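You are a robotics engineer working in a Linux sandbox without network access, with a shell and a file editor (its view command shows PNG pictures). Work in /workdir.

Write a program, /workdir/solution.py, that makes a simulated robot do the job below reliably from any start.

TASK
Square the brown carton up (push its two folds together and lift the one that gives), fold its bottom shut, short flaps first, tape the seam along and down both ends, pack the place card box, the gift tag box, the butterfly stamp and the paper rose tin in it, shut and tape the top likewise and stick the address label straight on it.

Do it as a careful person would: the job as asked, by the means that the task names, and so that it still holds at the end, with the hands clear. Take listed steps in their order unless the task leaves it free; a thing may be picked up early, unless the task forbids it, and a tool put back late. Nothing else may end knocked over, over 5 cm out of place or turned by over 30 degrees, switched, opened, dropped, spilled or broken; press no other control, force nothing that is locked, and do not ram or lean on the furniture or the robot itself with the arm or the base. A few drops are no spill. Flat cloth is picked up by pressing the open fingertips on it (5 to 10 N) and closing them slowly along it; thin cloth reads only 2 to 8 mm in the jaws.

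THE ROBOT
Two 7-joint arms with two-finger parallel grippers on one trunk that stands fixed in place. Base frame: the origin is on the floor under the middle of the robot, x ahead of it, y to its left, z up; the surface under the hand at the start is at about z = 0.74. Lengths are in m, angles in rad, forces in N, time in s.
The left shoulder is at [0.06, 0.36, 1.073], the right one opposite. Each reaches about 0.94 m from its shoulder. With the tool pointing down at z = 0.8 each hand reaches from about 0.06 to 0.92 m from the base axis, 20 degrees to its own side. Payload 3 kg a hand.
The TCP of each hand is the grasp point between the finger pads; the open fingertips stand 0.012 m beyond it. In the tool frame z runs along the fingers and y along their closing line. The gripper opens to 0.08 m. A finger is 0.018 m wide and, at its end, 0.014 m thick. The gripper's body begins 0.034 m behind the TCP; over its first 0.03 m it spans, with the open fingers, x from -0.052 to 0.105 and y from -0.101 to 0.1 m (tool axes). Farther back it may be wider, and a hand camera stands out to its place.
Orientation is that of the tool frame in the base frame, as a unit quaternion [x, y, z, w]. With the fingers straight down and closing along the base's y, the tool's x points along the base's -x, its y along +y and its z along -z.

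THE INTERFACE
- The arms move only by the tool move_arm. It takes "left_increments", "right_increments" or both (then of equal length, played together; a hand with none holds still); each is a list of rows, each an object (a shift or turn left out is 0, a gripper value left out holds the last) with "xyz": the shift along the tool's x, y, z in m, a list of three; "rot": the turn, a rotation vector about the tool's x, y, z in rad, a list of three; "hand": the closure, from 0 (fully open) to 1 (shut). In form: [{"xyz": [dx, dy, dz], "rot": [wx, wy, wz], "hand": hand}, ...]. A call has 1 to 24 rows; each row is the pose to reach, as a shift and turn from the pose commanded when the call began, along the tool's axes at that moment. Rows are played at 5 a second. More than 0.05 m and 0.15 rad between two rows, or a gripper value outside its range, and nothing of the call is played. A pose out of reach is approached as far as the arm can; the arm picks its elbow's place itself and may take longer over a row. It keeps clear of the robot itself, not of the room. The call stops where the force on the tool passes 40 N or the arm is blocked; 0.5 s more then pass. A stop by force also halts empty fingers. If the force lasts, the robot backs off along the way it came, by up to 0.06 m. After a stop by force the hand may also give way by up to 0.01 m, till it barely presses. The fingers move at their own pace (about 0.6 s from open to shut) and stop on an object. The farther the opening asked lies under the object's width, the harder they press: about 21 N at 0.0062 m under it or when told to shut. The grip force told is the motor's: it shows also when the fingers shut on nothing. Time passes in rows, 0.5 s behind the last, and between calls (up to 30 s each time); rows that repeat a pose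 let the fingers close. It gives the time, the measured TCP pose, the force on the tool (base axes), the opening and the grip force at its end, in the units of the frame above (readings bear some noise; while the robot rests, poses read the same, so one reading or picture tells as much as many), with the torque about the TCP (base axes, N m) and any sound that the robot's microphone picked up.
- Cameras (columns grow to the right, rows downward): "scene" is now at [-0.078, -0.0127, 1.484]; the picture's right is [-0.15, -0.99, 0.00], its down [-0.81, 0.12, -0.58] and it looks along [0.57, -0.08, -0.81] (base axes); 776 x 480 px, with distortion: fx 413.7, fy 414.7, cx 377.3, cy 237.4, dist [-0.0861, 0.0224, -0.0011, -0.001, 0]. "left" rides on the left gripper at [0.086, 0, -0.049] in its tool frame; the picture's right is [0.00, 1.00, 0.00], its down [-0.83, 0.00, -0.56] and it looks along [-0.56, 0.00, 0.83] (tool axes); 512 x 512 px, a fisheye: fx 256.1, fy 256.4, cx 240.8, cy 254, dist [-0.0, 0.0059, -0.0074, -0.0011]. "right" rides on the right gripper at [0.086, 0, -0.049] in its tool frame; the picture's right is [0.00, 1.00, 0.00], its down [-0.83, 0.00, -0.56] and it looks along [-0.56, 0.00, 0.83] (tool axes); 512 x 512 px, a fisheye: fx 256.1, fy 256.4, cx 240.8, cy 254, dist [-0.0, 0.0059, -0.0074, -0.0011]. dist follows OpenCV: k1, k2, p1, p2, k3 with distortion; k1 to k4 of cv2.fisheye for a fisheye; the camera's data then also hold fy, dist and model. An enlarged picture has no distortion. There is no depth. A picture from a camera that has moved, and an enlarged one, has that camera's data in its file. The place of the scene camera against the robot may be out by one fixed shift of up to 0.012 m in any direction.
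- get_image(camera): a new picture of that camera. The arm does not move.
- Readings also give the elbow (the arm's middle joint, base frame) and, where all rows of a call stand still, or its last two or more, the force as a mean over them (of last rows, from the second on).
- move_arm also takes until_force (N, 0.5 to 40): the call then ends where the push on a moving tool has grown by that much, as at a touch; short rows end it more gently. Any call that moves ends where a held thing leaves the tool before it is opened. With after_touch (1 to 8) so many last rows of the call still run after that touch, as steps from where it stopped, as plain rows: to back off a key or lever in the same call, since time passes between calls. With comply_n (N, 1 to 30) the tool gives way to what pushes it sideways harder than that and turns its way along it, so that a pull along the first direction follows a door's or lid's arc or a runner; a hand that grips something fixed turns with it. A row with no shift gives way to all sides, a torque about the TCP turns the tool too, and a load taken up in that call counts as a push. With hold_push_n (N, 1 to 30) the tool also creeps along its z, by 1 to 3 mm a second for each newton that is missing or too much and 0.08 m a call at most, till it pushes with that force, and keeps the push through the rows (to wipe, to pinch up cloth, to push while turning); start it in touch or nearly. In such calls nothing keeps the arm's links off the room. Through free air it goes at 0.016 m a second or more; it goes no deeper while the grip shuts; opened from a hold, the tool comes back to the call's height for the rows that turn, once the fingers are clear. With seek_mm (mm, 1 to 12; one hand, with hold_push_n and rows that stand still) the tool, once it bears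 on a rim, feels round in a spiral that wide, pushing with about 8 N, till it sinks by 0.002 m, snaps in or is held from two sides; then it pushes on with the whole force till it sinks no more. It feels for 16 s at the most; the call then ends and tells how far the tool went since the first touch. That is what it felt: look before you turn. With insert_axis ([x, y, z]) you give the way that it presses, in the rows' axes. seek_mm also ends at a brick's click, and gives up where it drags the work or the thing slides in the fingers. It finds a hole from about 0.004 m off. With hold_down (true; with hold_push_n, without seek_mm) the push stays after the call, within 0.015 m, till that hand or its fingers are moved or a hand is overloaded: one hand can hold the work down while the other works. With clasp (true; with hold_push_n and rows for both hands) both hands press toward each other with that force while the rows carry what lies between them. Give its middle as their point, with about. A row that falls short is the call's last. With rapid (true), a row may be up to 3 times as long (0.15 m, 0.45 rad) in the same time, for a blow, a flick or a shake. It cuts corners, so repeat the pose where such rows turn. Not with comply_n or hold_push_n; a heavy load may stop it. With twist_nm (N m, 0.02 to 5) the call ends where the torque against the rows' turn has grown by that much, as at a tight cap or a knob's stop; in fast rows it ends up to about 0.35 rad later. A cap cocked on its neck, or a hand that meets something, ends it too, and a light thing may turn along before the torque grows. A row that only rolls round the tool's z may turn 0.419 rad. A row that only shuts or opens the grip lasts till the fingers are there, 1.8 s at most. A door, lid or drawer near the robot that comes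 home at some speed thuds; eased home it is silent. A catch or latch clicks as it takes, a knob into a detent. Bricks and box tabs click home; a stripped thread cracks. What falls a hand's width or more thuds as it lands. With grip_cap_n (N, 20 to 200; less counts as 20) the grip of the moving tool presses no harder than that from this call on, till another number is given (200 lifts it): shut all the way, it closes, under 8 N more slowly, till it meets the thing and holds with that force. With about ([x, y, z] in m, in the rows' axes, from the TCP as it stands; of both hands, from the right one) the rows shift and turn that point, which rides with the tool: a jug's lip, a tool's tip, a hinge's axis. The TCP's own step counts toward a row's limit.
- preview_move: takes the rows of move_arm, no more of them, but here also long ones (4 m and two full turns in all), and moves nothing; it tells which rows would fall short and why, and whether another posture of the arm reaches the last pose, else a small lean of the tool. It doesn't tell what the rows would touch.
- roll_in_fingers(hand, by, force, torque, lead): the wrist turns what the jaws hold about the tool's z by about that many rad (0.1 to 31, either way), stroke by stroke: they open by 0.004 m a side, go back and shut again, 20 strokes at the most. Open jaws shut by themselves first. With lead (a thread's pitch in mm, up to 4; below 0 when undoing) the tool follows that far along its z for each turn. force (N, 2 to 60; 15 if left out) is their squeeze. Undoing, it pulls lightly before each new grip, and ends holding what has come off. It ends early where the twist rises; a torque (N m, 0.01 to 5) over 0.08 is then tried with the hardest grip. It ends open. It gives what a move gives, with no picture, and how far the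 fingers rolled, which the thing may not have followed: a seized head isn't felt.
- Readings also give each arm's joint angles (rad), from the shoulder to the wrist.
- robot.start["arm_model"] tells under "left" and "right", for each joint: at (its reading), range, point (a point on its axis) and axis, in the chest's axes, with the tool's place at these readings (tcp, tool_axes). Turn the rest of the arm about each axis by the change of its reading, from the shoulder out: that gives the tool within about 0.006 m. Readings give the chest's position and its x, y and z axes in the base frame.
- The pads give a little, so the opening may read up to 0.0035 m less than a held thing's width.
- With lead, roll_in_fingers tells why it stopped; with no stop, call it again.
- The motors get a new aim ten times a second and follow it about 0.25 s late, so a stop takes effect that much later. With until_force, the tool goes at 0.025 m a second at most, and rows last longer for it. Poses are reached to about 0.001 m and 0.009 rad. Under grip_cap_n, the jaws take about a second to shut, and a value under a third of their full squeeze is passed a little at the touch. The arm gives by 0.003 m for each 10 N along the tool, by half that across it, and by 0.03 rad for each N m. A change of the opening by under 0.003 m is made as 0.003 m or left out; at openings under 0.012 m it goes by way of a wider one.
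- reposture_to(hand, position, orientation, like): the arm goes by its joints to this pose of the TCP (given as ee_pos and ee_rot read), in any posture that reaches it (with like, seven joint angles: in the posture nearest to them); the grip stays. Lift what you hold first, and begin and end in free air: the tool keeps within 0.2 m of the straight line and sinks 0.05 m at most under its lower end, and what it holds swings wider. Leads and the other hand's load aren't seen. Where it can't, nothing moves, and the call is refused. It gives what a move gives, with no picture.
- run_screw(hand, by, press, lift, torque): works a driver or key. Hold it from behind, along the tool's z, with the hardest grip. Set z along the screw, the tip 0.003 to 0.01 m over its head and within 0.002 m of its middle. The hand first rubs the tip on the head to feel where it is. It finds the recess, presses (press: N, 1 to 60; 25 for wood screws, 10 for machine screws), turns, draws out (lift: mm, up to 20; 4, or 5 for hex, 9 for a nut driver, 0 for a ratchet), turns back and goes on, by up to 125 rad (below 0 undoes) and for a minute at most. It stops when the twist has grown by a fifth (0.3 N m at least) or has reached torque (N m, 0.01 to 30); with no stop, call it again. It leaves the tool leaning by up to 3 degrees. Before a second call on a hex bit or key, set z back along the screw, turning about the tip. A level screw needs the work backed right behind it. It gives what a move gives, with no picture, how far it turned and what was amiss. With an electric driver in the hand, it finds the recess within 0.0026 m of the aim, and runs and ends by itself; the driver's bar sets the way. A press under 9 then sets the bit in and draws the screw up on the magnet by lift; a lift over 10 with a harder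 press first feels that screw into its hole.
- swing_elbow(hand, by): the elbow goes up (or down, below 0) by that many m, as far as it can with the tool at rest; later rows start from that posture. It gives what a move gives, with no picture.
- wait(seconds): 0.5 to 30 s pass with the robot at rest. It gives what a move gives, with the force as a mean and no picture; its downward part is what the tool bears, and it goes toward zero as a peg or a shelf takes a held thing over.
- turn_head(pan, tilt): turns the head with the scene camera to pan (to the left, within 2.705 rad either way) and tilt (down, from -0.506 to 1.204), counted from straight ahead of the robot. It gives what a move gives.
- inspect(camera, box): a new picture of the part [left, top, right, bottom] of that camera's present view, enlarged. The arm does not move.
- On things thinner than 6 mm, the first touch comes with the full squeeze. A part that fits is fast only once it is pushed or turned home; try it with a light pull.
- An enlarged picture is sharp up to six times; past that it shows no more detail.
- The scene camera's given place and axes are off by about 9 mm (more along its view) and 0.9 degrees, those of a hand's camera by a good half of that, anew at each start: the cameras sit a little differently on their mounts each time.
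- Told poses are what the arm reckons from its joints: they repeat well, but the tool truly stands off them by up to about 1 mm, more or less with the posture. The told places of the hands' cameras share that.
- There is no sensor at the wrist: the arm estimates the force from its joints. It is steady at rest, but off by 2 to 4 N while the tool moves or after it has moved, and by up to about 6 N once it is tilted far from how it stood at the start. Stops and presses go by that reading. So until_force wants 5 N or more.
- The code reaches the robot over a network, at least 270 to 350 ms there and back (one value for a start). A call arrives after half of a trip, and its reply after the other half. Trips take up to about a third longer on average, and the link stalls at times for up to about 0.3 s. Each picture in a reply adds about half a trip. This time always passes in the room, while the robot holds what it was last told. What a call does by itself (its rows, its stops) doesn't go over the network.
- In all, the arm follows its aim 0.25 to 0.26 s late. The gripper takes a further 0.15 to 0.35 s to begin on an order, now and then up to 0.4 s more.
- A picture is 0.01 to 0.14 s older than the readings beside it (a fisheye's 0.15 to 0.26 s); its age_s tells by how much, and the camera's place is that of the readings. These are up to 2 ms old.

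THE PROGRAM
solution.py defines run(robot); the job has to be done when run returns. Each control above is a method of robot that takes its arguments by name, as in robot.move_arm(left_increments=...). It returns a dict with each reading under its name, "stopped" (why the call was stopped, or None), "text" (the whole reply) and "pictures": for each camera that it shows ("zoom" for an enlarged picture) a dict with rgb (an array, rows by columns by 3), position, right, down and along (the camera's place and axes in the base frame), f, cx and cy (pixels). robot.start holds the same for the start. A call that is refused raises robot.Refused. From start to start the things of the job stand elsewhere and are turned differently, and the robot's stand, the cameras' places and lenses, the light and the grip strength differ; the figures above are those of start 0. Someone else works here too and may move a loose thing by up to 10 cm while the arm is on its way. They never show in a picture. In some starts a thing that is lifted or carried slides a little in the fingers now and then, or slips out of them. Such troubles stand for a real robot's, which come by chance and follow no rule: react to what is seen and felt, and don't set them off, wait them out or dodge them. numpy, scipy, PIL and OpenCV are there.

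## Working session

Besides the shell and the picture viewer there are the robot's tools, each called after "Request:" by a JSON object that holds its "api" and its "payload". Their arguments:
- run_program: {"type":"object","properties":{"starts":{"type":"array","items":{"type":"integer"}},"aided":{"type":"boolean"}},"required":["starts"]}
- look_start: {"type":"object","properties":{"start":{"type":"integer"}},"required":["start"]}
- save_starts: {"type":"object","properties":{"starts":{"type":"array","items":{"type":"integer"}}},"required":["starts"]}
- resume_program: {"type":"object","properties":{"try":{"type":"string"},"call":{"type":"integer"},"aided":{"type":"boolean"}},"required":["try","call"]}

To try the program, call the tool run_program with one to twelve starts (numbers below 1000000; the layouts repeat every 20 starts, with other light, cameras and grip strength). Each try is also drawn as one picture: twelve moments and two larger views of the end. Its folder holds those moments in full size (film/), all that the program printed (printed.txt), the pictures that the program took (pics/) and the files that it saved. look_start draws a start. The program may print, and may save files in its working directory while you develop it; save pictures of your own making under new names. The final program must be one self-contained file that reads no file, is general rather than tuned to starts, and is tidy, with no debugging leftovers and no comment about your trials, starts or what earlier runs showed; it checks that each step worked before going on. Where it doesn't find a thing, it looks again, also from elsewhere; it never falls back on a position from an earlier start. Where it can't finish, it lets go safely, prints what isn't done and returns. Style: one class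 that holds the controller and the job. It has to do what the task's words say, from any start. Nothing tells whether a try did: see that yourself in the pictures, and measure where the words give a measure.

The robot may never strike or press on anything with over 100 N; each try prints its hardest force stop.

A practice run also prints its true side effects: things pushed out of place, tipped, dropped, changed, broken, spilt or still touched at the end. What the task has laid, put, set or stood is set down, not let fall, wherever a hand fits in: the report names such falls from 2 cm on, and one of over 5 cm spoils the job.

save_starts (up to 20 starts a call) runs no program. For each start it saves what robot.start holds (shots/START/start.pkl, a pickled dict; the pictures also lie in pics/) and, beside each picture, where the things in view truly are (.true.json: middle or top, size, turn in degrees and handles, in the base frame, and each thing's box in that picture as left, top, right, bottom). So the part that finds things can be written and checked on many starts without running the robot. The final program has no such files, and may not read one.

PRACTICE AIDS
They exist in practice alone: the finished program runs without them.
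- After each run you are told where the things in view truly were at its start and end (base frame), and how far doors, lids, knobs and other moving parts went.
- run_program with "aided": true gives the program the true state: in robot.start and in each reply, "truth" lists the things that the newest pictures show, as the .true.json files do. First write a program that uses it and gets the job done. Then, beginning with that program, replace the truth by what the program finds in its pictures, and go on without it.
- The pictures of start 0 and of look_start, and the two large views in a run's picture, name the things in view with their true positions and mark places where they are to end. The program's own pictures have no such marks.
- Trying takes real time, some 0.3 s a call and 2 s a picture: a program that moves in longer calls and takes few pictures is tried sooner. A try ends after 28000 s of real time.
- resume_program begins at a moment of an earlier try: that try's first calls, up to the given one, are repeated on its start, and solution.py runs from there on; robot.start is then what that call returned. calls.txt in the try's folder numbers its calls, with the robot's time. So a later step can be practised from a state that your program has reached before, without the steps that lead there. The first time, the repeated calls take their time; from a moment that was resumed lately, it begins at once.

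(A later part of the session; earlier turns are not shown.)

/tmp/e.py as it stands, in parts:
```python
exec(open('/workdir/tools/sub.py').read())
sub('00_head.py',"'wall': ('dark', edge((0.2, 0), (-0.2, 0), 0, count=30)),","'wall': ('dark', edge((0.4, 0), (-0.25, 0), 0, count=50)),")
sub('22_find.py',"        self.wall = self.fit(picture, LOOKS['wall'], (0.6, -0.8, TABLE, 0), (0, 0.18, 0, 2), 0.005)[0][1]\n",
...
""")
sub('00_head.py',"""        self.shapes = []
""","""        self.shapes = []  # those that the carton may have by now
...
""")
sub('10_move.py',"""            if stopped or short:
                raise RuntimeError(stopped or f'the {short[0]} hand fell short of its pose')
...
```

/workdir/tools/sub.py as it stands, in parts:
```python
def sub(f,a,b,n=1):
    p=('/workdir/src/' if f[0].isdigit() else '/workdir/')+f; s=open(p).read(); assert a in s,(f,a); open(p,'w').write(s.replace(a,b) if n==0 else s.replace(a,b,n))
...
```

```bash
cd /workdir; python3 - <<'E'
s=open('/tmp/e.py').read()
i=s.index("sub('00_head.py',\"\"\"        self.shapes = []")
s="exec(open('/workdir/tools/sub.py').read())\n"+s[i:].replace("sub('00_head.py'","sub('10_move.py'")
exec(s)
E
cat dev/harness.py
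```

```text
# ======================= practice harness =======================
import pickle, base64, traceback, sys
np.set_printoptions(precision=3, suppress=True, linewidth=200)
import builtins
LOG = open('log.txt', 'w', buffering=1)
def print(*a, **k): builtins.print(*a, file=LOG, **k)


class Dev(CartonPacker):
    calls = 0
    elbow = 0
    last = None
    truth = {}
    rel = {}

    def prepare(self, hand, pose, steps, **k):
        self.leeways = []; n = Dev.calls; super().prepare(hand, pose, steps, **k)
        now = np.array([self.state[hand + '_joint angles']]); a = self.leeways[0]; fr = [f.name for f in traceback.extract_stack() if f.name not in ('hover', 'approach', 'prepare', 'grasp', 'grasp_gun')][-1]
        b = self.strain(hand, now, self.aim[hand], [{hand: pose}, *steps])[0] if Dev.calls > n else a
        if b > 1.0 or 'P' in VERBOSE and Dev.calls > n: print('  #%d STRAIN' % Dev.calls, fr, hand, '%.2f -> %.2f (best %.2f)' % (a, b, min(self.leeways[:2])), now[0].round(1))

    def strain(self, *a):
        r = super().strain(*a); self.leeways.append(r.min(initial=9)); return r

    def call(self, control, **k):
        Dev.calls += 1
        before = {h: (list(self.state[h + '_joint angles']), self.aim[h][0].copy(), self.aim[h][1].as_quat()) for h in SIDE}; t0 = self.state['time_s']
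        r = super().call(control, **k)
        self.note(control, k, before, t0, r)
        for t in r.get('truth') or []:
            self.truth[t['name']] = t
        for h, n in self.held.items():
            m = {'gun': 'red parcel tape gun', 'label': 'address label'}.get(n, n)
            if n != 'label' and any(t['name'] == m for t in r.get('truth') or []) and control != 'get_image' and control != 'inspect':
                t = self.truth[m]; p, R = self.pose(h)
                rel = np.r_[R.inv().apply(np.array(t['centre']) - p), R.inv().apply(np.array(t['handles'][0]) - p) if n == 'gun' else []] * 1e3
                old = Dev.rel.get(h)
                if old is None or old[0] != n or np.abs(rel - old[1]).max() > 2.5:
                    print('  #%d INHAND' % Dev.calls, n, np.round(rel), 'tilt', t['tilt'], 'gap %.4f' % self.gap(h), traceback.extract_stack()[-4].name); Dev.rel[h] = (n, rel)
        for h in SIDE:
            if h not in self.held: Dev.rel.pop(h, None)
        if 'right_elbow' in r and r['right_elbow'][1] < (self.wall or -0.72) + 0.04 and r['right_elbow'][1] < Dev.elbow - 0.005:
            Dev.elbow = r['right_elbow'][1]; print('  #%d ELBOW' % Dev.calls, np.round(r['right_elbow'], 3), [f.name + ':%d' % f.lineno for f in traceback.extract_stack()[-6:-2]])
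        if control == 'preview_move' and 'every row' not in r['text']: print('  #%d PREVIEW' % Dev.calls, list(k), [f.name for f in traceback.extract_stack()[-6:-3]], r['text'][22:160].replace('\n', ' '))
        if r.get('stopped') and 'set_down' not in [f.name for f in traceback.extract_stack()]: print('  #%d STOP' % Dev.calls, r['stopped'][:120], [f.name for f in traceback.extract_stack()[-5:-1]])
        if VERBOSE and control in ('move_arm', 'reposture_to'):
            fr = [f for f in traceback.extract_stack() if f.name not in ('call', 'move', 'play', 'shift', 'grip', 'rise', 'press', 'repose', 'hover', 'rest', 'roll', 'fold')][-1]
            if fr.name in VERBOSE and not (self.last == (fr.lineno, tuple(np.round(self.force('right') / 3))) and fr.name == 'stroke') and not any(f.name in ('rest', 'hover') for f in traceback.extract_stack()):
                print('  #%d %s:%d' % (Dev.calls, fr.name, fr.lineno), *[h[0] + str(np.round(self.force(h), 1)) + ' %.3f' % self.gap(h) for h in SIDE if h + '_increments' in k or k.get('hand') == h], self.folds() if 'F' in VERBOSE else '', self.gun() if 'G' in VERBOSE and self.held.get('right') == 'gun' else '', *([np.round(self.state[h + '_joint angles'], 1) for h in SIDE if h + '_increments' in k or k.get('hand') == h] if 'Q' in VERBOSE else []))
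            self.last = (fr.lineno, tuple(np.round(self.force('right') / 3)))
        return r

    jlog = []

    def note(self, control, k, before, t0, r):
        if control in ('move_arm', 'reposture_to', 'preview_move', 'swing_elbow'):
            Dev.jlog.append(dict(n=Dev.calls, control=control, k=k, before=before, dt=self.state['time_s'] - t0, stopped=r.get('stopped'), text=r.get('text', '')[:300] if control == 'preview_move' else '',
                                 after={h: (list(self.state[h + '_joint angles']), *[np.array(self.state[h + e]) for e in ('_ee_pos', '_ee_rot', '_elbow', '_force')]) for h in SIDE},
                                 stack=[f.name for f in traceback.extract_stack()[-10:-2]]))

    def repose(self, hand, pose, like):
        before = {h: (list(self.state[h + '_joint angles']), self.aim[h][0].copy(), self.aim[h][1].as_quat()) for h in SIDE}; t0 = self.state['time_s']
        Dev.calls += 1; rp = self.robot; me = self
        class Spy:
            Refused = rp.Refused
            def reposture_to(s, **k):
                try: return rp.reposture_to(**k)
                except rp.Refused as e: me.why = str(e); raise
        self.robot = Spy()
        try: ok = super().repose(hand, pose, like)
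        finally: self.robot = rp
        self.note('reposture_to', dict(hand=hand, like=list(like), ok=ok), before, t0, {})
        fr = [f.name for f in traceback.extract_stack()]
        if not ok: print('  #%d repose' % Dev.calls, hand, fr[-4:-2], np.round(like, 1), self.why[:110])
        return ok

    def folds(self):
        return ' '.join(sorted(''.join(w[0] for w in n.split()[2:]) + '%d' % t['now'] for n, t in self.truth.items() if n.startswith('brown carton') and 'now' in t and abs(t['now']) >= 1 and 'left wall' not in n and 'back wall' not in n))

    def gun(self):
        t = self.truth['red parcel tape gun']; p, R = self.pose('right'); h = np.array(t['handles'][0]); d = R.inv().apply(np.array(t['centre']) - h)
        beta = np.degrees(np.arctan2(d[2], d[0])); q = turn(Y, beta).apply(R.inv().apply(p - h))
        return 'gun beta %.1f side %.1f a %.1f b %.1f c %.1f' % (beta, d[1] * 1e3, q[0] * 1e3, q[1] * 1e3, -q[2] * 1e3)

    def true_place(self, n):
        m = {'flat carton': 'brown carton', 'carton': 'brown carton', 'gun': 'red parcel tape gun', 'upturned gun': 'red parcel tape gun', 'label': 'address label', 'laid label': 'address label', 'feeder': 'address label', 'board': 'order board', 'leaflet': 'carton leaflet'}.get(n, n)
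        if m not in self.truth: return None
        t = self.truth[m]; c = np.array(t['centre']); y = t['yaw']
        if 'gun' in n: c = np.array(t['handles'][0])
        if n in ('flat carton', 'label', 'laid label', 'feeder', 'leaflet', 'carton') or 'box' in n: y += 90
        if n == 'leaflet': c = c - heading(y) * 0.0965
        if n == 'carton' and 'brown carton back wall' in self.truth:
            c = (c + self.truth['brown carton back wall']['centre']) / 2
        return np.r_[c, y]

    def err(self, n):
        t = self.true_place(n)
        if t is None: return ''
        e = self.places[n] - t
        return '%s %.1f %.1f %.1f' % (n[:6], e[0] * 1e3, e[1] * 1e3, 0 if 'tin' in n else wrap(e[3], 90 if 'stamp' in n or n == 'carton' else 180))

    def fit(self, *a, **k):
        r = super().fit(*a, **k); self.scores = getattr(self, 'scores', []) + [r[1]]; return r

    def see(self, name, picture, *a, **k):
        old = self.places[name]; self.scores = []; ok = super().see(name, picture, *a, **k)
        if 'S' in VERBOSE or name == 'laid label' or (not ok and name != 'label'): print('  #%d see' % Dev.calls, name, ok, 'score %.2f' % max(self.scores), 'moved', np.round((self.places[name] - old)[[0, 1, 3]] * (1e3, 1e3, 1), 1), 'err', self.err(name))
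        elif apart(self.places[name], old) > 0.025 and 'survey' not in [f.name for f in traceback.extract_stack()]: print('  #%d MOVED' % Dev.calls, name, np.round((self.places[name] - old)[[0, 1, 3]] * (1e3, 1e3, 1), 1), 'err', self.err(name), [f.name for f in traceback.extract_stack()[-5:-1]])
        return ok

    def taped(self, top):
        ok = super().taped(top); print('  #%d taped' % Dev.calls, ok, self.err('carton')); return ok

    def recover(self, trouble):
        print('TROUBLE at call', Dev.calls, 't %.0f' % self.state['time_s'], [f.name + ':%d' % f.lineno for f in traceback.extract_tb(trouble.__traceback__)[1:]])
        for h in SIDE: print('TROUBLE', h, self.pose(h)[0], self.force(h), np.round(self.state[h + '_joint angles'], 2))
        self.look('scene'); Dev.calls += 0
        return super().recover(trouble)

    def look(self, camera, near=None):
        p = super().look(camera, near)
        if traceback.extract_stack()[-2].name in ('peel_label', 'find_stray', 'lay_label'):
            pickle.dump((p, dict(self.places), dict(self.truth), self.pose('right'), self.pose('left')), open('look_%s_%d.pkl' % (traceback.extract_stack()[-2].name, Dev.calls), 'wb'))
        return p

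    def dump(self, tag):
        pickle.dump(({k: v for k, v in self.__dict__.items() if k not in ('robot', 'state', 'aim')}, Dev.calls, self.truth), open('state_%s.pkl' % tag, 'wb'))


def run(robot):
    if 'arm_model' not in robot.start: robot.start['arm_model'] = pickle.loads(base64.b64decode(SAVED))[0]['arms']
    s = Dev(robot)
    if SAVED:
        d, Dev.calls, Dev.truth = pickle.loads(base64.b64decode(SAVED)); s.wall = -0.8; s.__dict__.update(d)
    try:
        for k, (what, *actions) in list(enumerate(s.steps()))[FIRST:LAST]:
            if not all(s.attempt(a) for a in actions): raise RuntimeError('gave up: ' + what)
            if s.scene is not None: s.scene = {**s.scene, 'rgb': np.broadcast_to(np.uint8(0), s.scene['rgb'].shape)}
            s.dump(k + 1); Dev.elbow = 0
            print('== %d %s: call %d t %.0f' % (k + 1, what, Dev.calls, s.state['time_s']), s.places.get('carton', ''), s.folds() if 'carton' in s.places else '', s.err('carton') if 'carton' in s.places else 'wall %.2f' % s.wall)
            if 'pack' in what: print('   ', *['%s %s' % (n[:5], np.round(np.r_[turn(Z, -s.places['carton'][3]).apply(s.truth[n]['centre'] - s.places['carton'][:3]) * 1e3, s.truth[n]['yaw'] or 0, s.truth[n].get('tilt', 0)])) for n in GOODS if n not in s.places])
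        if LAST > 13:
            s.look('scene', s.places['carton']); t = s.truth['address label']; f = s.truth['brown carton front top flap']; w = s.truth['brown carton']['yaw']
            print('LABEL off', np.round(turn(Z, -w).apply(np.array(t['centre']) - f['centre']) * 1e3), 'yaw', wrap(t['yaw'] - w - 90, 180), t['foot_top_z'])
        EXTRA(s)
    except Exception:
        print('FAILED at call', Dev.calls, repr(sys.exc_info()[1]), [f.name + ':%d' % f.lineno for f in traceback.extract_tb(sys.exc_info()[2])[1:]])
        for h in SIDE: print(h, s.pose(h)[0], s.force(h), np.round(s.state[h + '_joint angles'], 2))
        s.look('scene')
    pickle.dump((Dev.jlog, robot.start.get('arm_model')), open('joints.pkl', 'wb'))
```

```bash
cd /workdir; python3 tools/build.py 0 14; echo ok
```

```text
ok
```

Request:
{"api": "run_program", "payload": {"starts": [120,121,122,123,124,125,126,132,135,136], "aided": true}}

```text
start 120: the program ran to its end; ended at 1271 s after 579 calls; force stops 0; side effects: none; picture: runs/093_start120/film.png
truly, at the start (base frame, m): brown carton middle [0.365, 0.015, 0.742], turned -88.0 degrees; place card box middle [0.489, 0.374, 0.762], turned -8.0 degrees; brown carton inside top [0.32, 0.013, 0.818], turned -88.0 degrees; gift tag box middle [0.582, 0.364, 0.76], turned -8.0 degrees; butterfly stamp middle [0.471, 0.243, 0.759], turned -3.0 degrees; paper rose tin middle [0.564, 0.23, 0.762], turned -8.0 degrees; address label middle [0.439, -0.511, 0.815], turned -108.0 degrees; carton leaflet middle [0.714, -0.14, 0.873], turned -89.0 degrees; order board middle [0.527, 0.306, 0.743], turned -8.0 degrees; brown carton back top flap middle [0.458, -0.133, 0.751], turned to 0.0 degrees (shut 90.0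, open 0.0); brown carton front top flap middle [0.453, 0.017, 0.742], turned to 0.0 degrees (shut 90.0, open 0.0); red parcel tape gun middle [0.403, -0.317, 0.769], turned 3.0 degrees; brown carton back wall middle [0.369, -0.135, 0.751], turned to 178.0 degrees (shut 90.0, open 0.0); brown carton left top flap middle [0.448, 0.052, 0.748], turned to 0.0 degrees (shut 90.0, open 0.0); brown carton left wall middle [0.363, 0.05, 0.748], turned to 2.0 degrees (shut 90.0, open 0.0); brown carton back bottom flap middle [0.28, -0.138, 0.751], turned to 0.0 degrees (shut 90.0, open 0.0)
truly, at the end (base frame, m): brown carton middle [0.492, 0.01, 0.792], turned -109.0 degrees; paper rose tin middle [0.399, 0.033, 0.82], turned 154.0 degrees; address label middle [0.454, 0.019, 0.845], turned -18.0 degrees; label feeder middle [0.464, -0.519, 0.777], turned -108.0 degrees; order board middle [0.527, 0.306, 0.743], turned -8.0 degrees; red parcel tape gun middle [0.406, -0.325, 0.769], turned -2.0 degrees; carton leaflet middle [0.722, -0.137, 0.873], turned -87.0 degrees; brown carton left top flap middle [0.443, 0.101, 0.839], turned to 90.1 degrees (shut 90.0, open 0.0); brown carton left wall middle [0.453, 0.137, 0.792], turned to 87.5 degrees (shut 90.0, open 0.0)
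truly, parts that move: brown carton back top flap turns from 90 (shut) to 0 (open) degrees: 0 at the start, -88.3 to 90.3 on the way, 90.1 at the end; brown carton front top flap turns from 90 (shut) to 0 (open) degrees: 0 at the start, -86.5 to 90.3 on the way, 90.3 at the end; brown carton back wall turns from 90 (shut) to 0 (open) degrees: 178 at the start, 45.6 to 178 on the way, 92.5 at the end; brown carton left top flap turns from 90 (shut) to 0 (open) degrees: 0 at the start, 0 to 169.7 on the way, 90.1 at the end; brown carton left wall turns from 90 (shut) to 0 (open) degrees: 2 at the start, 2 to 134.4 on the way, 87.5 at the end; brown carton back bottom flap turns from 90 (shut) to 0 (open) degrees: 0 at the start, 0 to 90.3 on the way, 89.9 at the end; brown carton right top flap turns from 90 (shut) to 0 (open) degrees: -0 at the start, -0 to 169.5 on the way, 90.3 at the end; brown carton right wall turns from 90 (shut) to 0 (open) degrees: 2 at the start, 2 to 134.4 on the way, 87.5 at the end

start 121: the program ran to its end; ended at 1228 s after 537 calls; force stops 0; side effects: none; picture: runs/093_start121/film.png
truly, at the start (base frame, m): brown carton middle [0.48, 0.11, 0.742], turned -83.0 degrees; place card box middle [0.428, 0.484, 0.762], turned 32.0 degrees; brown carton inside top [0.436, 0.104, 0.818], turned -83.0 degrees; gift tag box middle [0.506, 0.536, 0.76], turned 32.0 degrees; butterfly stamp middle [0.497, 0.372, 0.759], turned 37.0 degrees; paper rose tin middle [0.577, 0.421, 0.762], turned 32.0 degrees; address label middle [0.504, -0.39, 0.815], turned -130.0 degrees; order board middle [0.5, 0.456, 0.743], turned 32.0 degrees; brown carton back wall middle [0.499, -0.039, 0.751], turned to 178.0 degrees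 (shut 90.0, open 0.0); brown carton back bottom flap middle [0.411, -0.05, 0.751], turned to 0.0 degrees (shut 90.0, open 0.0); brown carton back top flap middle [0.587, -0.028, 0.751], turned to 0.0 degrees (shut 90.0, open 0.0); brown carton left wall middle [0.476, 0.145, 0.748], turned to 2.0 degrees (shut 90.0, open 0.0); brown carton front bottom flap middle [0.392, 0.099, 0.742], turned to 0.0 degrees (shut 90.0, open 0.0); brown carton front top flap middle [0.568, 0.121, 0.742], turned to 0.0 degrees (shut 90.0, open 0.0); brown carton left bottom flap middle [0.392, 0.134, 0.748], turned to 0.0 degrees (shut 90.0, open 0.0); brown carton left top flap middle [0.56, 0.155, 0.748], turned to 0.0 degrees (shut 90.0, open 0.0)
truly, at the end (base frame, m): brown carton middle [0.565, 0.124, 0.792], turned -108.0 degrees; paper rose tin middle [0.478, 0.147, 0.819], turned -152.0 degrees; address label middle [0.526, 0.137, 0.845], turned -18.0 degrees; label feeder middle [0.524, -0.406, 0.777], turned -130.0 degrees; brown carton left top flap middle [0.516, 0.214, 0.839], turned to 90.0 degrees (shut 90.0, open 0.0); brown carton left wall middle [0.526, 0.251, 0.792], turned to 87.5 degrees (shut 90.0, open 0.0); order board middle [0.5, 0.456, 0.743], turned 32.0 degrees; brown carton front top flap middle [0.529, 0.136, 0.843], turned to 90.3 degrees (shut 90.0, open 0.0); red parcel tape gun middle [0.477, -0.227, 0.769], turned -2.0 degrees; brown carton back top flap middle [0.454, 0.154, 0.843], turned to 90.2 degrees (shut 90.0, open 0.0); brown carton back wall middle [0.417, 0.166, 0.793], turned to 92.5 degrees (shut 90.0, open 0.0); brown carton right top flap middle [0.467, 0.075, 0.838], turned to 92.1 degrees (shut 90.0, open 0.0); brown carton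 front bottom flap middle [0.529, 0.136, 0.742], turned to 90.0 degrees (shut 90.0, open 0.0); brown carton back bottom flap middle [0.454, 0.154, 0.742], turned to 89.9 degrees (shut 90.0, open 0.0)
truly, parts that move: brown carton back wall turns from 90 (shut) to 0 (open) degrees: 178 at the start, 45.7 to 178 on the way, 92.5 at the end; brown carton back bottom flap turns from 90 (shut) to 0 (open) degrees: 0 at the start, 0 to 90.3 on the way, 89.9 at the end; brown carton back top flap turns from 90 (shut) to 0 (open) degrees: 0 at the start, -86.6 to 90.4 on the way, 90.2 at the end; brown carton left wall turns from 90 (shut) to 0 (open) degrees: 2 at the start, 2 to 134.3 on the way, 87.5 at the end; brown carton front bottom flap turns from 90 (shut) to 0 (open) degrees: 0 at the start, 0 to 90.3 on the way, 90 at the end; brown carton front top flap turns from 90 (shut) to 0 (open) degrees: 0 at the start, -86.8 to 90.3 on the way, 90.3 at the end; brown carton left bottom flap turns from 90 (shut) to 0 (open) degrees: 0 at the start, 0 to 170.8 on the way, 89.7 at the end; brown carton left top flap turns from 90 (shut) to 0 (open) degrees: 0 at the start, 0 to 165.5 on the way, 90 at the end

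start 122: the program ran to its end; ended at 1193 s after 542 calls; force stops 0; side effects: none; picture: runs/093_start122/film.png
truly, at the start (base frame, m): brown carton middle [0.574, 0.091, 0.742], turned -74.0 degrees; place card box middle [0.564, 0.462, 0.762], turned -24.0 degrees; brown carton inside top [0.531, 0.079, 0.818], turned -74.0 degrees; gift tag box middle [0.651, 0.426, 0.76], turned -24.0 degrees; butterfly stamp middle [0.511, 0.341, 0.759], turned -19.0 degrees; paper rose tin middle [0.597, 0.303, 0.762], turned -24.0 degrees; address label middle [0.543, -0.468, 0.815], turned -89.0 degrees; brown carton back bottom flap middle [0.53, -0.078, 0.751], turned to 0.0 degrees (shut 90.0, open 0.0); order board middle [0.582, 0.386, 0.743], turned -24.0 degrees; brown carton back wall middle [0.616, -0.053, 0.751], turned to 178.0 degrees (shut 90.0, open 0.0); brown carton front bottom flap middle [0.489, 0.066, 0.742], turned to 0.0 degrees (shut 90.0, open 0.0); brown carton left bottom flap middle [0.483, 0.101, 0.748], turned to 0.0 degrees (shut 90.0, open 0.0); brown carton left wall middle [0.565, 0.125, 0.748], turned to 2.0 degrees (shut 90.0, open 0.0); brown carton back top flap middle [0.701, -0.029, 0.751], turned to 0.0 degrees (shut 90.0, open 0.0); red parcel tape gun middle [0.572, -0.292, 0.769], turned -2.0 degrees; brown carton front top flap middle [0.66, 0.115, 0.742], turned to 0.0 degrees (shut 90.0, open 0.0)
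truly, at the end (base frame, m): brown carton middle [0.624, 0.059, 0.792], turned -108.0 degrees; paper rose tin middle [0.529, 0.082, 0.82], turned 109.0 degrees; address label middle [0.585, 0.069, 0.845], turned -17.0 degrees; label feeder middle [0.568, -0.468, 0.777], turned -89.0 degrees; order board middle [0.582, 0.386, 0.743], turned -24.0 degrees; red parcel tape gun middle [0.571, -0.268, 0.769], turned 4.0 degrees; brown carton left top flap middle [0.573, 0.149, 0.839], turned to 90.0 degrees (shut 90.0, open 0.0); brown carton left wall middle [0.583, 0.186, 0.792], turned to 87.6 degrees (shut 90.0, open 0.0); brown carton back top flap middle [0.512, 0.088, 0.843], turned to 90.1 degrees (shut 90.0, open 0.0); brown carton front top flap middle [0.587, 0.071, 0.843], turned to 90.3 degrees (shut 90.0, open 0.0); brown carton back wall middle [0.475, 0.1, 0.793], turned to 92.4 degrees (shut 90.0, open 0.0)
truly, parts that move: brown carton back bottom flap turns from 90 (shut) to 0 (open) degrees: 0 at the start, 0 to 90.3 on the way, 89.9 at the end; brown carton back wall turns from 90 (shut) to 0 (open) degrees: 178 at the start, 45.9 to 178 on the way, 92.4 at the end; brown carton front bottom flap turns from 90 (shut) to 0 (open) degrees: 0 at the start, 0 to 90.3 on the way, 90 at the end; brown carton left bottom flap turns from 90 (shut) to 0 (open) degrees: 0 at the start, 0 to 169.5 on the way, 89.7 at the end; brown carton left wall turns from 90 (shut) to 0 (open) degrees: 2 at the start, 2 to 134.1 on the way, 87.6 at the end; brown carton back top flap turns from 90 (shut) to 0 (open) degrees: 0 at the start, -87.2 to 90.3 on the way, 90.1 at the end; brown carton front top flap turns from 90 (shut) to 0 (open) degrees: 0 at the start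, -86.5 to 90.3 on the way, 90.3 at the end; brown carton left top flap turns from 90 (shut) to 0 (open) degrees: 0 at the start, 0 to 163.3 on the way, 90 at the end

start 123: the program ran to its end; ended at 1203 s after 551 calls; force stops 1, the hardest at 40 N; side effects: none; picture: runs/093_start123/film.png
truly, at the start (base frame, m): brown carton middle [0.606, 0.066, 0.742], turned -86.0 degrees; place card box middle [0.649, 0.363, 0.762], turned 68.0 degrees; brown carton inside top [0.562, 0.063, 0.818], turned -86.0 degrees; gift tag box middle [0.681, 0.451, 0.76], turned 68.0 degrees; butterfly stamp middle [0.771, 0.313, 0.759], turned 73.0 degrees; paper rose tin middle [0.806, 0.401, 0.762], turned 68.0 degrees; address label middle [0.58, -0.53, 0.815], turned -54.0 degrees; red parcel tape gun middle [0.657, -0.336, 0.769], turned 0.0 degrees; brown carton back wall middle [0.616, -0.083, 0.751], turned to 178.0 degrees (shut 90.0, open 0.0); brown carton back top flap middle [0.705, -0.078, 0.751], turned to 0.0 degrees (shut 90.0, open 0.0); brown carton back bottom flap middle [0.528, -0.089, 0.751], turned to 0.0 degrees (shut 90.0, open 0.0); carton leaflet middle [0.912, -0.005, 0.873], turned -79.0 degrees; brown carton front top flap middle [0.695, 0.072, 0.742], turned to 0.0 degrees (shut 90.0, open 0.0); label feeder middle [0.601, -0.514, 0.777], turned -54.0 degrees; brown carton front bottom flap middle [0.518, 0.06, 0.742], turned to 0.0 degrees (shut 90.0, open 0.0); brown carton left wall middle [0.604, 0.101, 0.748], turned to 2.0 degrees (shut 90.0, open 0.0)
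truly, at the end (base frame, m): brown carton middle [0.639, 0.029, 0.792], turned -108.0 degrees; paper rose tin middle [0.555, 0.055, 0.82], turned -42.0 degrees; address label middle [0.605, 0.046, 0.845], turned -18.0 degrees; label feeder middle [0.601, -0.515, 0.777], turned -54.0 degrees; red parcel tape gun middle [0.647, -0.321, 0.769], turned -1.0 degrees; order board middle [0.724, 0.383, 0.743], turned 68.0 degrees; brown carton left top flap middle [0.589, 0.12, 0.839], turned to 89.9 degrees (shut 90.0, open 0.0); brown carton left wall middle [0.6, 0.157, 0.792], turned to 88.5 degrees (shut 90.0, open 0.0); brown carton back top flap middle [0.528, 0.06, 0.843], turned to 90.1 degrees (shut 90.0, open 0.0); brown carton front top flap middle [0.603, 0.04, 0.843], turned to 90.2 degrees (shut 90.0, open 0.0); brown carton back wall middle [0.492, 0.072, 0.793], turned to 91.5 degrees (shut 90.0, open 0.0)
truly, parts that move: brown carton back wall turns from 90 (shut) to 0 (open) degrees: 178 at the start, 45 to 178 on the way, 91.5 at the end; brown carton back top flap turns from 90 (shut) to 0 (open) degrees: 0 at the start, -85.6 to 90.3 on the way, 90.1 at the end; brown carton back bottom flap turns from 90 (shut) to 0 (open) degrees: 0 at the start, -1.5 to 90.3 on the way, 89.9 at the end; brown carton front top flap turns from 90 (shut) to 0 (open) degrees: 0 at the start, -87.4 to 90.3 on the way, 90.2 at the end; brown carton front bottom flap turns from 90 (shut) to 0 (open) degrees: 0 at the start, -1.5 to 90.3 on the way, 90 at the end; brown carton left wall turns from 90 (shut) to 0 (open) degrees: 2 at the start, 2 to 135 on the way, 88.5 at the end; brown carton right wall turns from 90 (shut) to 0 (open) degrees: 2 at the start, 2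 to 89.8 on the way, 88.5 at the end; brown carton right bottom flap turns from 90 (shut) to 0 (open) degrees: -0 at the start, -0 to 162 on the way, 89.7 at the end

start 124: the program ran to its end; ended at 1218 s after 560 calls; force stops 0; side effects: none; picture: runs/093_start124/film.png
truly, at the start (base frame, m): brown carton middle [0.508, 0.091, 0.742], turned -71.0 degrees; place card box middle [0.56, 0.461, 0.762], turned 29.0 degrees; brown carton inside top [0.465, 0.077, 0.818], turned -71.0 degrees; gift tag box middle [0.641, 0.509, 0.76], turned 29.0 degrees; butterfly stamp middle [0.623, 0.346, 0.759], turned 34.0 degrees; paper rose tin middle [0.706, 0.391, 0.762], turned 29.0 degrees; address label middle [0.627, -0.475, 0.815], turned -59.0 degrees; brown carton back bottom flap middle [0.472, -0.079, 0.751], turned to 0.0 degrees (shut 90.0, open 0.0); order board middle [0.631, 0.43, 0.743], turned 29.0 degrees; brown carton front bottom flap middle [0.424, 0.063, 0.742], turned to 0.0 degrees (shut 90.0, open 0.0); brown carton back wall middle [0.556, -0.05, 0.751], turned to 178.0 degrees (shut 90.0, open 0.0); brown carton left bottom flap middle [0.416, 0.097, 0.748], turned to 0.0 degrees (shut 90.0, open 0.0); brown carton left wall middle [0.496, 0.125, 0.748], turned to 2.0 degrees (shut 90.0, open 0.0); brown carton back top flap middle [0.64, -0.022, 0.751], turned to 0.0 degrees (shut 90.0, open 0.0); brown carton front top flap middle [0.592, 0.12, 0.742], turned to 0.0 degrees (shut 90.0, open 0.0); brown carton left top flap middle [0.577, 0.152, 0.748], turned to 0.0 degrees (shut 90.0, open 0.0)
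truly, at the end (base frame, m): brown carton middle [0.593, 0.081, 0.792], turned -108.0 degrees; paper rose tin middle [0.505, 0.103, 0.82], turned -153.0 degrees; address label middle [0.555, 0.089, 0.845], turned -18.0 degrees; label feeder middle [0.649, -0.462, 0.777], turned -59.0 degrees; red parcel tape gun middle [0.582, -0.296, 0.769], turned 9.0 degrees; brown carton left top flap middle [0.542, 0.171, 0.839], turned to 90.0 degrees (shut 90.0, open 0.0); order board middle [0.631, 0.43, 0.743], turned 29.0 degrees; brown carton left wall middle [0.552, 0.208, 0.792], turned to 87.5 degrees (shut 90.0, open 0.0); brown carton front top flap middle [0.556, 0.092, 0.843], turned to 90.3 degrees (shut 90.0, open 0.0); brown carton back top flap middle [0.481, 0.11, 0.843], turned to 90.1 degrees (shut 90.0, open 0.0); brown carton back wall middle [0.444, 0.121, 0.793], turned to 92.5 degrees (shut 90.0, open 0.0)
truly, parts that move: brown carton back bottom flap turns from 90 (shut) to 0 (open) degrees: 0 at the start, -1.1 to 90.3 on the way, 89.9 at the end; brown carton front bottom flap turns from 90 (shut) to 0 (open) degrees: 0 at the start, -1.1 to 90.3 on the way, 90 at the end; brown carton back wall turns from 90 (shut) to 0 (open) degrees: 178 at the start, 45.8 to 178 on the way, 92.5 at the end; brown carton left bottom flap turns from 90 (shut) to 0 (open) degrees: 0 at the start, 0 to 169.1 on the way, 89.7 at the end; brown carton left wall turns from 90 (shut) to 0 (open) degrees: 2 at the start, 2 to 134.2 on the way, 87.5 at the end; brown carton back top flap turns from 90 (shut) to 0 (open) degrees: 0 at the start, -86.8 to 90.3 on the way, 90.1 at the end; brown carton front top flap turns from 90 (shut) to 0 (open) degrees: 0 at the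 start, -87.7 to 90.3 on the way, 90.3 at the end; brown carton left top flap turns from 90 (shut) to 0 (open) degrees: 0 at the start, 0 to 165.3 on the way, 90 at the end

start 125: the program ran to its end; ended at 1310 s after 580 calls; force stops 1, the hardest at 40 N; side effects: none; picture: runs/093_start125/film.png
truly, at the start (base frame, m): brown carton middle [0.494, 0.221, 0.742], turned -97.0 degrees; place card box middle [0.544, 0.445, 0.762], turned -170.0 degrees; brown carton inside top [0.449, 0.227, 0.818], turned -97.0 degrees; gift tag box middle [0.452, 0.427, 0.76], turned -170.0 degrees; butterfly stamp middle [0.522, 0.576, 0.759], turned -165.0 degrees; paper rose tin middle [0.429, 0.56, 0.762], turned -170.0 degrees; address label middle [0.433, -0.347, 0.815], turned -128.0 degrees; brown carton back wall middle [0.476, 0.073, 0.751], turned to 178.0 degrees (shut 90.0, open 0.0); brown carton back top flap middle [0.564, 0.062, 0.751], turned to 0.0 degrees (shut 90.0, open 0.0); brown carton back bottom flap middle [0.387, 0.083, 0.751], turned to 0.0 degrees (shut 90.0, open 0.0); order board middle [0.488, 0.499, 0.743], turned -170.0 degrees; red parcel tape gun middle [0.504, -0.174, 0.769], turned 10.0 degrees; brown carton front top flap middle [0.582, 0.211, 0.742], turned to 0.0 degrees (shut 90.0, open 0.0); brown carton front bottom flap middle [0.405, 0.232, 0.742], turned to 0.0 degrees (shut 90.0, open 0.0); brown carton left wall middle [0.498, 0.256, 0.748], turned to 2.0 degrees (shut 90.0, open 0.0); brown carton left top flap middle [0.582, 0.246, 0.748], turned to 0.0 degrees (shut 90.0, open 0.0)
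truly, at the end (base frame, m): brown carton middle [0.575, 0.14, 0.792], turned -107.0 degrees; address label middle [0.537, 0.147, 0.845], turned 163.0 degrees; brown carton left top flap middle [0.524, 0.23, 0.839], turned to 90.0 degrees (shut 90.0, open 0.0); brown carton left wall middle [0.534, 0.267, 0.792], turned to 87.5 degrees (shut 90.0, open 0.0); label feeder middle [0.452, -0.364, 0.777], turned -131.0 degrees; brown carton front top flap middle [0.538, 0.152, 0.843], turned to 90.3 degrees (shut 90.0, open 0.0); brown carton back top flap middle [0.463, 0.169, 0.843], turned to 90.1 degrees (shut 90.0, open 0.0); order board middle [0.488, 0.499, 0.743], turned -170.0 degrees; red parcel tape gun middle [0.505, -0.173, 0.769], turned 8.0 degrees; brown carton back wall middle [0.426, 0.18, 0.792], turned to 92.5 degrees (shut 90.0, open 0.0); carton leaflet middle [0.797, 0.157, 0.873], turned -86.0 degrees; brown carton right top flap middle [0.477, 0.09, 0.839], turned to 90.8 degrees (shut 90.0, open 0.0); tea towel middle [0.745, -0.636, 0.756], its own corners [[0.72, -0.563, 0.741], [0.617, -0.659, 0.741], [0.862, -0.689, 0.744], [0.793, -0.521, 0.742]], 28% lying open
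truly, parts that move: brown carton back wall turns from 90 (shut) to 0 (open) degrees: 178 at the start, 46.1 to 178 on the way, 92.5 at the end; brown carton back top flap turns from 90 (shut) to 0 (open) degrees: 0 at the start, -86.4 to 90.3 on the way, 90.1 at the end; brown carton back bottom flap turns from 90 (shut) to 0 (open) degrees: 0 at the start, 0 to 90.3 on the way, 90 at the end; brown carton front top flap turns from 90 (shut) to 0 (open) degrees: 0 at the start, -86.5 to 90.3 on the way, 90.3 at the end; brown carton front bottom flap turns from 90 (shut) to 0 (open) degrees: 0 at the start, 0 to 90.3 on the way, 90 at the end; brown carton left wall turns from 90 (shut) to 0 (open) degrees: 2 at the start, 2 to 133.9 on the way, 87.5 at the end; brown carton left top flap turns from 90 (shut) to 0 (open) degrees: 0 at the start, 0 to 164.2 on the way, 90 at the end; brown carton left bottom flap turns from 90 (shut) to 0 (open) degrees: 0 at the start, 0 to 170.4 on the way, 89.7 at the end

start 126: the program ran to its end; ended at 934 s after 465 calls; force stops 0; side effects: oc tin was dropped, not set down; paper rose tin was let fall 10 cm into its place; picture: runs/093_start126/film.png
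truly, at the start (base frame, m): brown carton middle [0.59, 0.062, 0.742], turned -88.0 degrees; place card box middle [0.641, 0.423, 0.762], turned -14.0 degrees; brown carton inside top [0.545, 0.06, 0.818], turned -88.0 degrees; gift tag box middle [0.733, 0.404, 0.76], turned -14.0 degrees; butterfly stamp middle [0.61, 0.295, 0.759], turned -9.0 degrees; paper rose tin middle [0.701, 0.273, 0.762], turned -14.0 degrees; address label middle [0.587, -0.504, 0.815], turned -124.0 degrees; order board middle [0.672, 0.352, 0.743], turned -14.0 degrees; brown carton back wall middle [0.594, -0.088, 0.751], turned to 178.0 degrees (shut 90.0, open 0.0); brown carton back top flap middle [0.683, -0.086, 0.751], turned to 0.0 degrees (shut 90.0, open 0.0); brown carton back bottom flap middle [0.505, -0.091, 0.751], turned to 0.0 degrees (shut 90.0, open 0.0); brown carton front top flap middle [0.679, 0.064, 0.742], turned to 0.0 degrees (shut 90.0, open 0.0); brown carton left wall middle [0.589, 0.097, 0.748], turned to 2.0 degrees (shut 90.0, open 0.0); brown carton left bottom flap middle [0.504, 0.094, 0.748], turned to 0.0 degrees (shut 90.0, open 0.0); red parcel tape gun middle [0.623, -0.334, 0.769], turned -1.0 degrees; brown carton left top flap middle [0.674, 0.099, 0.748], turned to 0.0 degrees (shut 90.0, open 0.0)
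truly, at the end (base frame, m): brown carton middle [0.49, 0.059, 0.792], turned 75.0 degrees; place card box middle [0.553, 0.047, 0.76], turned 75.0 degrees; gift tag box middle [0.551, 0.048, 0.79], turned 75.0 degrees; butterfly stamp middle [0.526, 0.055, 0.817], turned -15.0 degrees; paper rose tin middle [0.72, 0.324, 0.771], turned -14.0 degrees; address label middle [0.587, -0.504, 0.815], turned -124.0 degrees; red parcel tape gun middle [0.61, -0.33, 0.769], turned -7.0 degrees; brown carton right top flap middle [0.593, 0.15, 0.877], turned to 1.4 degrees (shut 90.0, open 0.0); label feeder middle [0.609, -0.519, 0.777], turned -124.0 degrees; order board middle [0.672, 0.352, 0.743], turned -14.0 degrees; brown carton right wall middle [0.594, 0.15, 0.792], turned to 87.6 degrees (shut 90.0, open 0.0); brown carton left top flap middle [0.537, -0.065, 0.877], turned to 1.4 degrees (shut 90.0, open 0.0); brown carton front top flap middle [0.465, 0.065, 0.871], turned to -43.9 degrees (shut 90.0, open 0.0); brown carton back top flap middle [0.667, 0.019, 0.87], turned to -45.0 degrees (shut 90.0, open 0.0); brown carton right bottom flap middle [0.585, 0.113, 0.746], turned to 89.9 degrees (shut 90.0, open 0.0); brown carton left wall middle [0.537, -0.066, 0.792], turned to 87.6 degrees (shut 90.0, open 0.0)
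truly, parts that move: brown carton back wall turns from 90 (shut) to 0 (open) degrees: 178 at the start, 45.3 to 178 on the way, 92.4 at the end; brown carton back top flap turns from 90 (shut) to 0 (open) degrees: 0 at the start, -88.5 to 1.3 on the way, -45 at the end; brown carton back bottom flap turns from 90 (shut) to 0 (open) degrees: 0 at the start, 0 to 90.3 on the way, 90.1 at the end; brown carton front top flap turns from 90 (shut) to 0 (open) degrees: 0 at the start, -86.7 to 1.1 on the way, -43.9 at the end; brown carton left wall turns from 90 (shut) to 0 (open) degrees: 2 at the start, 2 to 134.7 on the way, 87.6 at the end; brown carton left bottom flap turns from 90 (shut) to 0 (open) degrees: 0 at the start, 0 to 166.5 on the way, 89.9 at the end; brown carton left top flap turns from 90 (shut) to 0 (open) degrees: 0 at the start, 0 to 2.5 on the way, 1.4 at the end; brown carton front bottom flap turns from 90 (shut) to 0 (open) degrees: 0 at the start, 0 to 90.3 on the way, 90.2 at the end

start 132: the program ran to its end; ended at 1241 s after 563 calls; force stops 0; side effects: none; picture: runs/093_start132/film.png
truly, at the start (base frame, m): brown carton middle [0.487, 0.25, 0.742], turned -83.0 degrees; place card box middle [0.551, 0.504, 0.762], turned 99.0 degrees; brown carton inside top [0.443, 0.245, 0.818], turned -83.0 degrees; gift tag box middle [0.534, 0.597, 0.76], turned 99.0 degrees; butterfly stamp middle [0.681, 0.524, 0.759], turned 104.0 degrees; paper rose tin middle [0.667, 0.617, 0.762], turned 99.0 degrees; address label middle [0.476, -0.317, 0.815], turned -105.0 degrees; brown carton back bottom flap middle [0.416, 0.091, 0.751], turned to 0.0 degrees (shut 90.0, open 0.0); brown carton back wall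 middle [0.505, 0.101, 0.751], turned to 178.0 degrees (shut 90.0, open 0.0); order board middle [0.605, 0.56, 0.743], turned 99.0 degrees; red parcel tape gun middle [0.477, -0.132, 0.769], turned 10.0 degrees; brown carton left wall middle [0.483, 0.285, 0.748], turned to 2.0 degrees (shut 90.0, open 0.0); brown carton left bottom flap middle [0.399, 0.275, 0.748], turned to 0.0 degrees (shut 90.0, open 0.0); brown carton back top flap middle [0.593, 0.111, 0.751], turned to 0.0 degrees (shut 90.0, open 0.0); brown carton front bottom flap middle [0.399, 0.24, 0.742], turned to 0.0 degrees (shut 90.0, open 0.0); brown carton left top flap middle [0.568, 0.295, 0.748], turned to 0.0 degrees (shut 90.0, open 0.0)
truly, at the end (base frame, m): brown carton middle [0.596, 0.214, 0.792], turned -108.0 degrees; address label middle [0.554, 0.217, 0.845], turned 162.0 degrees; brown carton left top flap middle [0.546, 0.305, 0.839], turned to 90.0 degrees (shut 90.0, open 0.0); brown carton left wall middle [0.557, 0.342, 0.792], turned to 88.1 degrees (shut 90.0, open 0.0); brown carton front top flap middle [0.56, 0.225, 0.843], turned to 90.3 degrees (shut 90.0, open 0.0); brown carton back top flap middle [0.485, 0.245, 0.843], turned to 90.1 degrees (shut 90.0, open 0.0); label feeder middle [0.502, -0.324, 0.777], turned -105.0 degrees; brown carton right top flap middle [0.498, 0.165, 0.839], turned to 90.0 degrees (shut 90.0, open 0.0); brown carton back wall middle [0.448, 0.257, 0.792], turned to 91.9 degrees (shut 90.0, open 0.0); order board middle [0.605, 0.56, 0.743], turned 99.0 degrees; brown carton back bottom flap middle [0.485, 0.245, 0.742], turned to 90.0 degrees (shut 90.0, open 0.0); tea towel middle [0.745, -0.586, 0.756], its own corners [[0.72,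 -0.513, 0.741], [0.617, -0.609, 0.741], [0.862, -0.639, 0.744], [0.793, -0.471, 0.742]], 28% lying open; brown carton right wall middle [0.487, 0.129, 0.792], turned to 88.1 degrees (shut 90.0, open 0.0); red parcel tape gun middle [0.474, -0.131, 0.769], turned 1.0 degrees; carton leaflet middle [0.776, 0.078, 0.873], turned -95.0 degrees
truly, parts that move: brown carton back bottom flap turns from 90 (shut) to 0 (open) degrees: 0 at the start, 0 to 90.3 on the way, 90 at the end; brown carton back wall turns from 90 (shut) to 0 (open) degrees: 178 at the start, 45 to 178 on the way, 91.9 at the end; brown carton left wall turns from 90 (shut) to 0 (open) degrees: 2 at the start, 2 to 135 on the way, 88.1 at the end; brown carton left bottom flap turns from 90 (shut) to 0 (open) degrees: 0 at the start, 0 to 166 on the way, 89.7 at the end; brown carton back top flap turns from 90 (shut) to 0 (open) degrees: 0 at the start, -86.5 to 90.3 on the way, 90.1 at the end; brown carton front bottom flap turns from 90 (shut) to 0 (open) degrees: 0 at the start, 0 to 90.3 on the way, 90 at the end; brown carton left top flap turns from 90 (shut) to 0 (open) degrees: 0 at the start, 0 to 167.4 on the way, 90 at the end; brown carton front top flap turns from 90 (shut) to 0 (open) degrees: 0 at the start, -87.1 to 90.3 on the way, 90.3 at the end

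start 135: the program ran to its end; ended at 1208 s after 557 calls; force stops 0; side effects: none; picture: runs/093_start135/film.png
truly, at the start (base frame, m): brown carton middle [0.49, 0.011, 0.742], turned -77.0 degrees; place card box middle [0.546, 0.297, 0.762], turned 93.0 degrees; brown carton inside top [0.447, 0.001, 0.818], turned -77.0 degrees; gift tag box middle [0.537, 0.391, 0.76], turned 93.0 degrees; butterfly stamp middle [0.678, 0.305, 0.759], turned 98.0 degrees; paper rose tin middle [0.672, 0.399, 0.762], turned 93.0 degrees; address label middle [0.537, -0.517, 0.815], turned -81.0 degrees; order board middle [0.605, 0.348, 0.743], turned 93.0 degrees; brown carton front bottom flap middle [0.404, -0.009, 0.742], turned to 0.0 degrees (shut 90.0, open 0.0); brown carton back bottom flap middle [0.438, -0.155, 0.751], turned to 0.0 degrees (shut 90.0, open 0.0); brown carton left bottom flap middle [0.4, 0.026, 0.748], turned to 0.0 degrees (shut 90.0, open 0.0); brown carton back wall middle [0.525, -0.135, 0.751], turned to 178.0 degrees (shut 90.0, open 0.0); brown carton left wall middle [0.482, 0.046, 0.748], turned to 2.0 degrees (shut 90.0, open 0.0); brown carton left top flap middle [0.565, 0.065, 0.748], turned to 0.0 degrees (shut 90.0, open 0.0); brown carton front top flap middle [0.577, 0.032, 0.742], turned to 0.0 degrees (shut 90.0, open 0.0); brown carton back top flap middle [0.611, -0.114, 0.751], turned to -0.0 degrees (shut 90.0, open 0.0)
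truly, at the end (base frame, m): brown carton middle [0.563, 0.039, 0.792], turned -108.0 degrees; paper rose tin middle [0.474, 0.064, 0.819], turned -89.0 degrees; address label middle [0.524, 0.052, 0.845], turned -18.0 degrees; red parcel tape gun middle [0.559, -0.332, 0.769], turned -1.0 degrees; label feeder middle [0.564, -0.513, 0.777], turned -81.0 degrees; order board middle [0.605, 0.348, 0.743], turned 93.0 degrees; brown carton left top flap middle [0.513, 0.13, 0.839], turned to 90.6 degrees (shut 90.0, open 0.0); brown carton left wall middle [0.523, 0.167, 0.792], turned to 88.2 degrees (shut 90.0, open 0.0); brown carton front top flap middle [0.527, 0.05, 0.843], turned to 90.3 degrees (shut 90.0, open 0.0); brown carton back top flap middle [0.452, 0.07, 0.843], turned to 90.1 degrees (shut 90.0, open 0.0)
truly, parts that move: brown carton front bottom flap turns from 90 (shut) to 0 (open) degrees: 0 at the start, 0 to 90.3 on the way, 90 at the end; brown carton back bottom flap turns from 90 (shut) to 0 (open) degrees: 0 at the start, 0 to 90.3 on the way, 90 at the end; brown carton left bottom flap turns from 90 (shut) to 0 (open) degrees: 0 at the start, 0 to 171.1 on the way, 89.7 at the end; brown carton back wall turns from 90 (shut) to 0 (open) degrees: 178 at the start, 45.5 to 178 on the way, 91.8 at the end; brown carton left wall turns from 90 (shut) to 0 (open) degrees: 2 at the start, 2 to 134.5 on the way, 88.2 at the end; brown carton left top flap turns from 90 (shut) to 0 (open) degrees: 0 at the start, 0 to 170.7 on the way, 90.6 at the end; brown carton front top flap turns from 90 (shut) to 0 (open) degrees: 0 at the start, -86.9 to 90.4 on the way, 90.3 at the end; brown carton back top flap turns from 90 (shut) to 0 (open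) degrees: -0 at the start, -86.9 to 90.3 on the way, 90.1 at the end

start 136: the program ran to its end; ended at 1250 s after 565 calls; force stops 0; side effects: none; picture: runs/093_start136/film.png
truly, at the start (base frame, m): brown carton middle [0.51, 0.17, 0.742], turned -90.0 degrees; place card box middle [0.686, 0.567, 0.762], turned -45.0 degrees; brown carton inside top [0.465, 0.17, 0.818], turned -90.0 degrees; gift tag box middle [0.755, 0.503, 0.76], turned -45.0 degrees; butterfly stamp middle [0.593, 0.473, 0.759], turned -40.0 degrees; paper rose tin middle [0.66, 0.407, 0.762], turned -45.0 degrees; address label middle [0.544, -0.335, 0.815], turned -90.0 degrees; carton leaflet middle [0.83, 0.08, 0.873], turned -90.0 degrees; brown carton back top flap middle [0.599, 0.02, 0.751], turned to 0.0 degrees (shut 90.0, open 0.0); brown carton back wall middle [0.51, 0.02, 0.751], turned to 178.0 degrees (shut 90.0, open 0.0); order board middle [0.676, 0.49, 0.743], turned -45.0 degrees; brown carton front top flap middle [0.599, 0.17, 0.742], turned to 0.0 degrees (shut 90.0, open 0.0); red parcel tape gun middle [0.53, -0.19, 0.769], turned 0.0 degrees; brown carton left top flap middle [0.595, 0.205, 0.748], turned to 0.0 degrees (shut 90.0, open 0.0); brown carton left wall middle [0.51, 0.205, 0.748], turned to 2.0 degrees (shut 90.0, open 0.0); brown carton back bottom flap middle [0.421, 0.02, 0.751], turned to 0.0 degrees (shut 90.0, open 0.0)
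truly, at the end (base frame, m): brown carton middle [0.59, 0.205, 0.792], turned -109.0 degrees; paper rose tin middle [0.502, 0.231, 0.819], turned -153.0 degrees; address label middle [0.55, 0.215, 0.845], turned -18.0 degrees; brown carton left top flap middle [0.542, 0.296, 0.839], turned to 89.9 degrees (shut 90.0, open 0.0); brown carton left wall middle [0.552, 0.333, 0.792], turned to 87.5 degrees (shut 90.0, open 0.0); brown carton front top flap middle [0.554, 0.218, 0.843], turned to 90.2 degrees (shut 90.0, open 0.0); label feeder middle [0.569, -0.335, 0.777], turned -90.0 degrees; brown carton back top flap middle [0.479, 0.237, 0.843], turned to 90.1 degrees (shut 90.0, open 0.0); order board middle [0.676, 0.49, 0.743], turned -45.0 degrees; brown carton right top flap middle [0.491, 0.158, 0.839], turned to 90.1 degrees (shut 90.0, open 0.0); brown carton back wall middle [0.443, 0.249, 0.792], turned to 92.5 degrees (shut 90.0, open 0.0); red parcel tape gun middle [0.522, -0.201, 0.769], turned -2.0 degrees; brown carton front bottom flap middle [0.554, 0.218, 0.742], turned to 90.0 degrees (shut 90.0, open 0.0); brown carton back bottom flap middle [0.479, 0.237, 0.742], turned to 90.0 degrees (shut 90.0, open 0.0); brown carton right wall middle [0.48, 0.121, 0.792], turned to 87.5 degrees (shut 90.0, open 0.0); brown carton right bottom flap middle [0.491, 0.158, 0.745], turned to 89.7 degrees (shut 90.0, open 0.0)
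truly, parts that move: brown carton back top flap turns from 90 (shut) to 0 (open) degrees: 0 at the start, -87.3 to 90.3 on the way, 90.1 at the end; brown carton back wall turns from 90 (shut) to 0 (open) degrees: 178 at the start, 45.5 to 178 on the way, 92.5 at the end; brown carton front top flap turns from 90 (shut) to 0 (open) degrees: 0 at the start, -86.6 to 90.3 on the way, 90.2 at the end; brown carton left top flap turns from 90 (shut) to 0 (open) degrees: 0 at the start, 0 to 166.7 on the way, 89.9 at the end; brown carton left wall turns from 90 (shut) to 0 (open) degrees: 2 at the start, 2 to 134.5 on the way, 87.5 at the end; brown carton back bottom flap turns from 90 (shut) to 0 (open) degrees: 0 at the start, 0 to 90.3 on the way, 90 at the end; brown carton left bottom flap turns from 90 (shut) to 0 (open) degrees: 0 at the start, 0 to 167.5 on the way, 89.7 at the end; brown carton front bottom flap turns from 90 (shut) to 0 (open) degrees: 0 at the start, 0 to 90.3 on the way, 90 at the end
```

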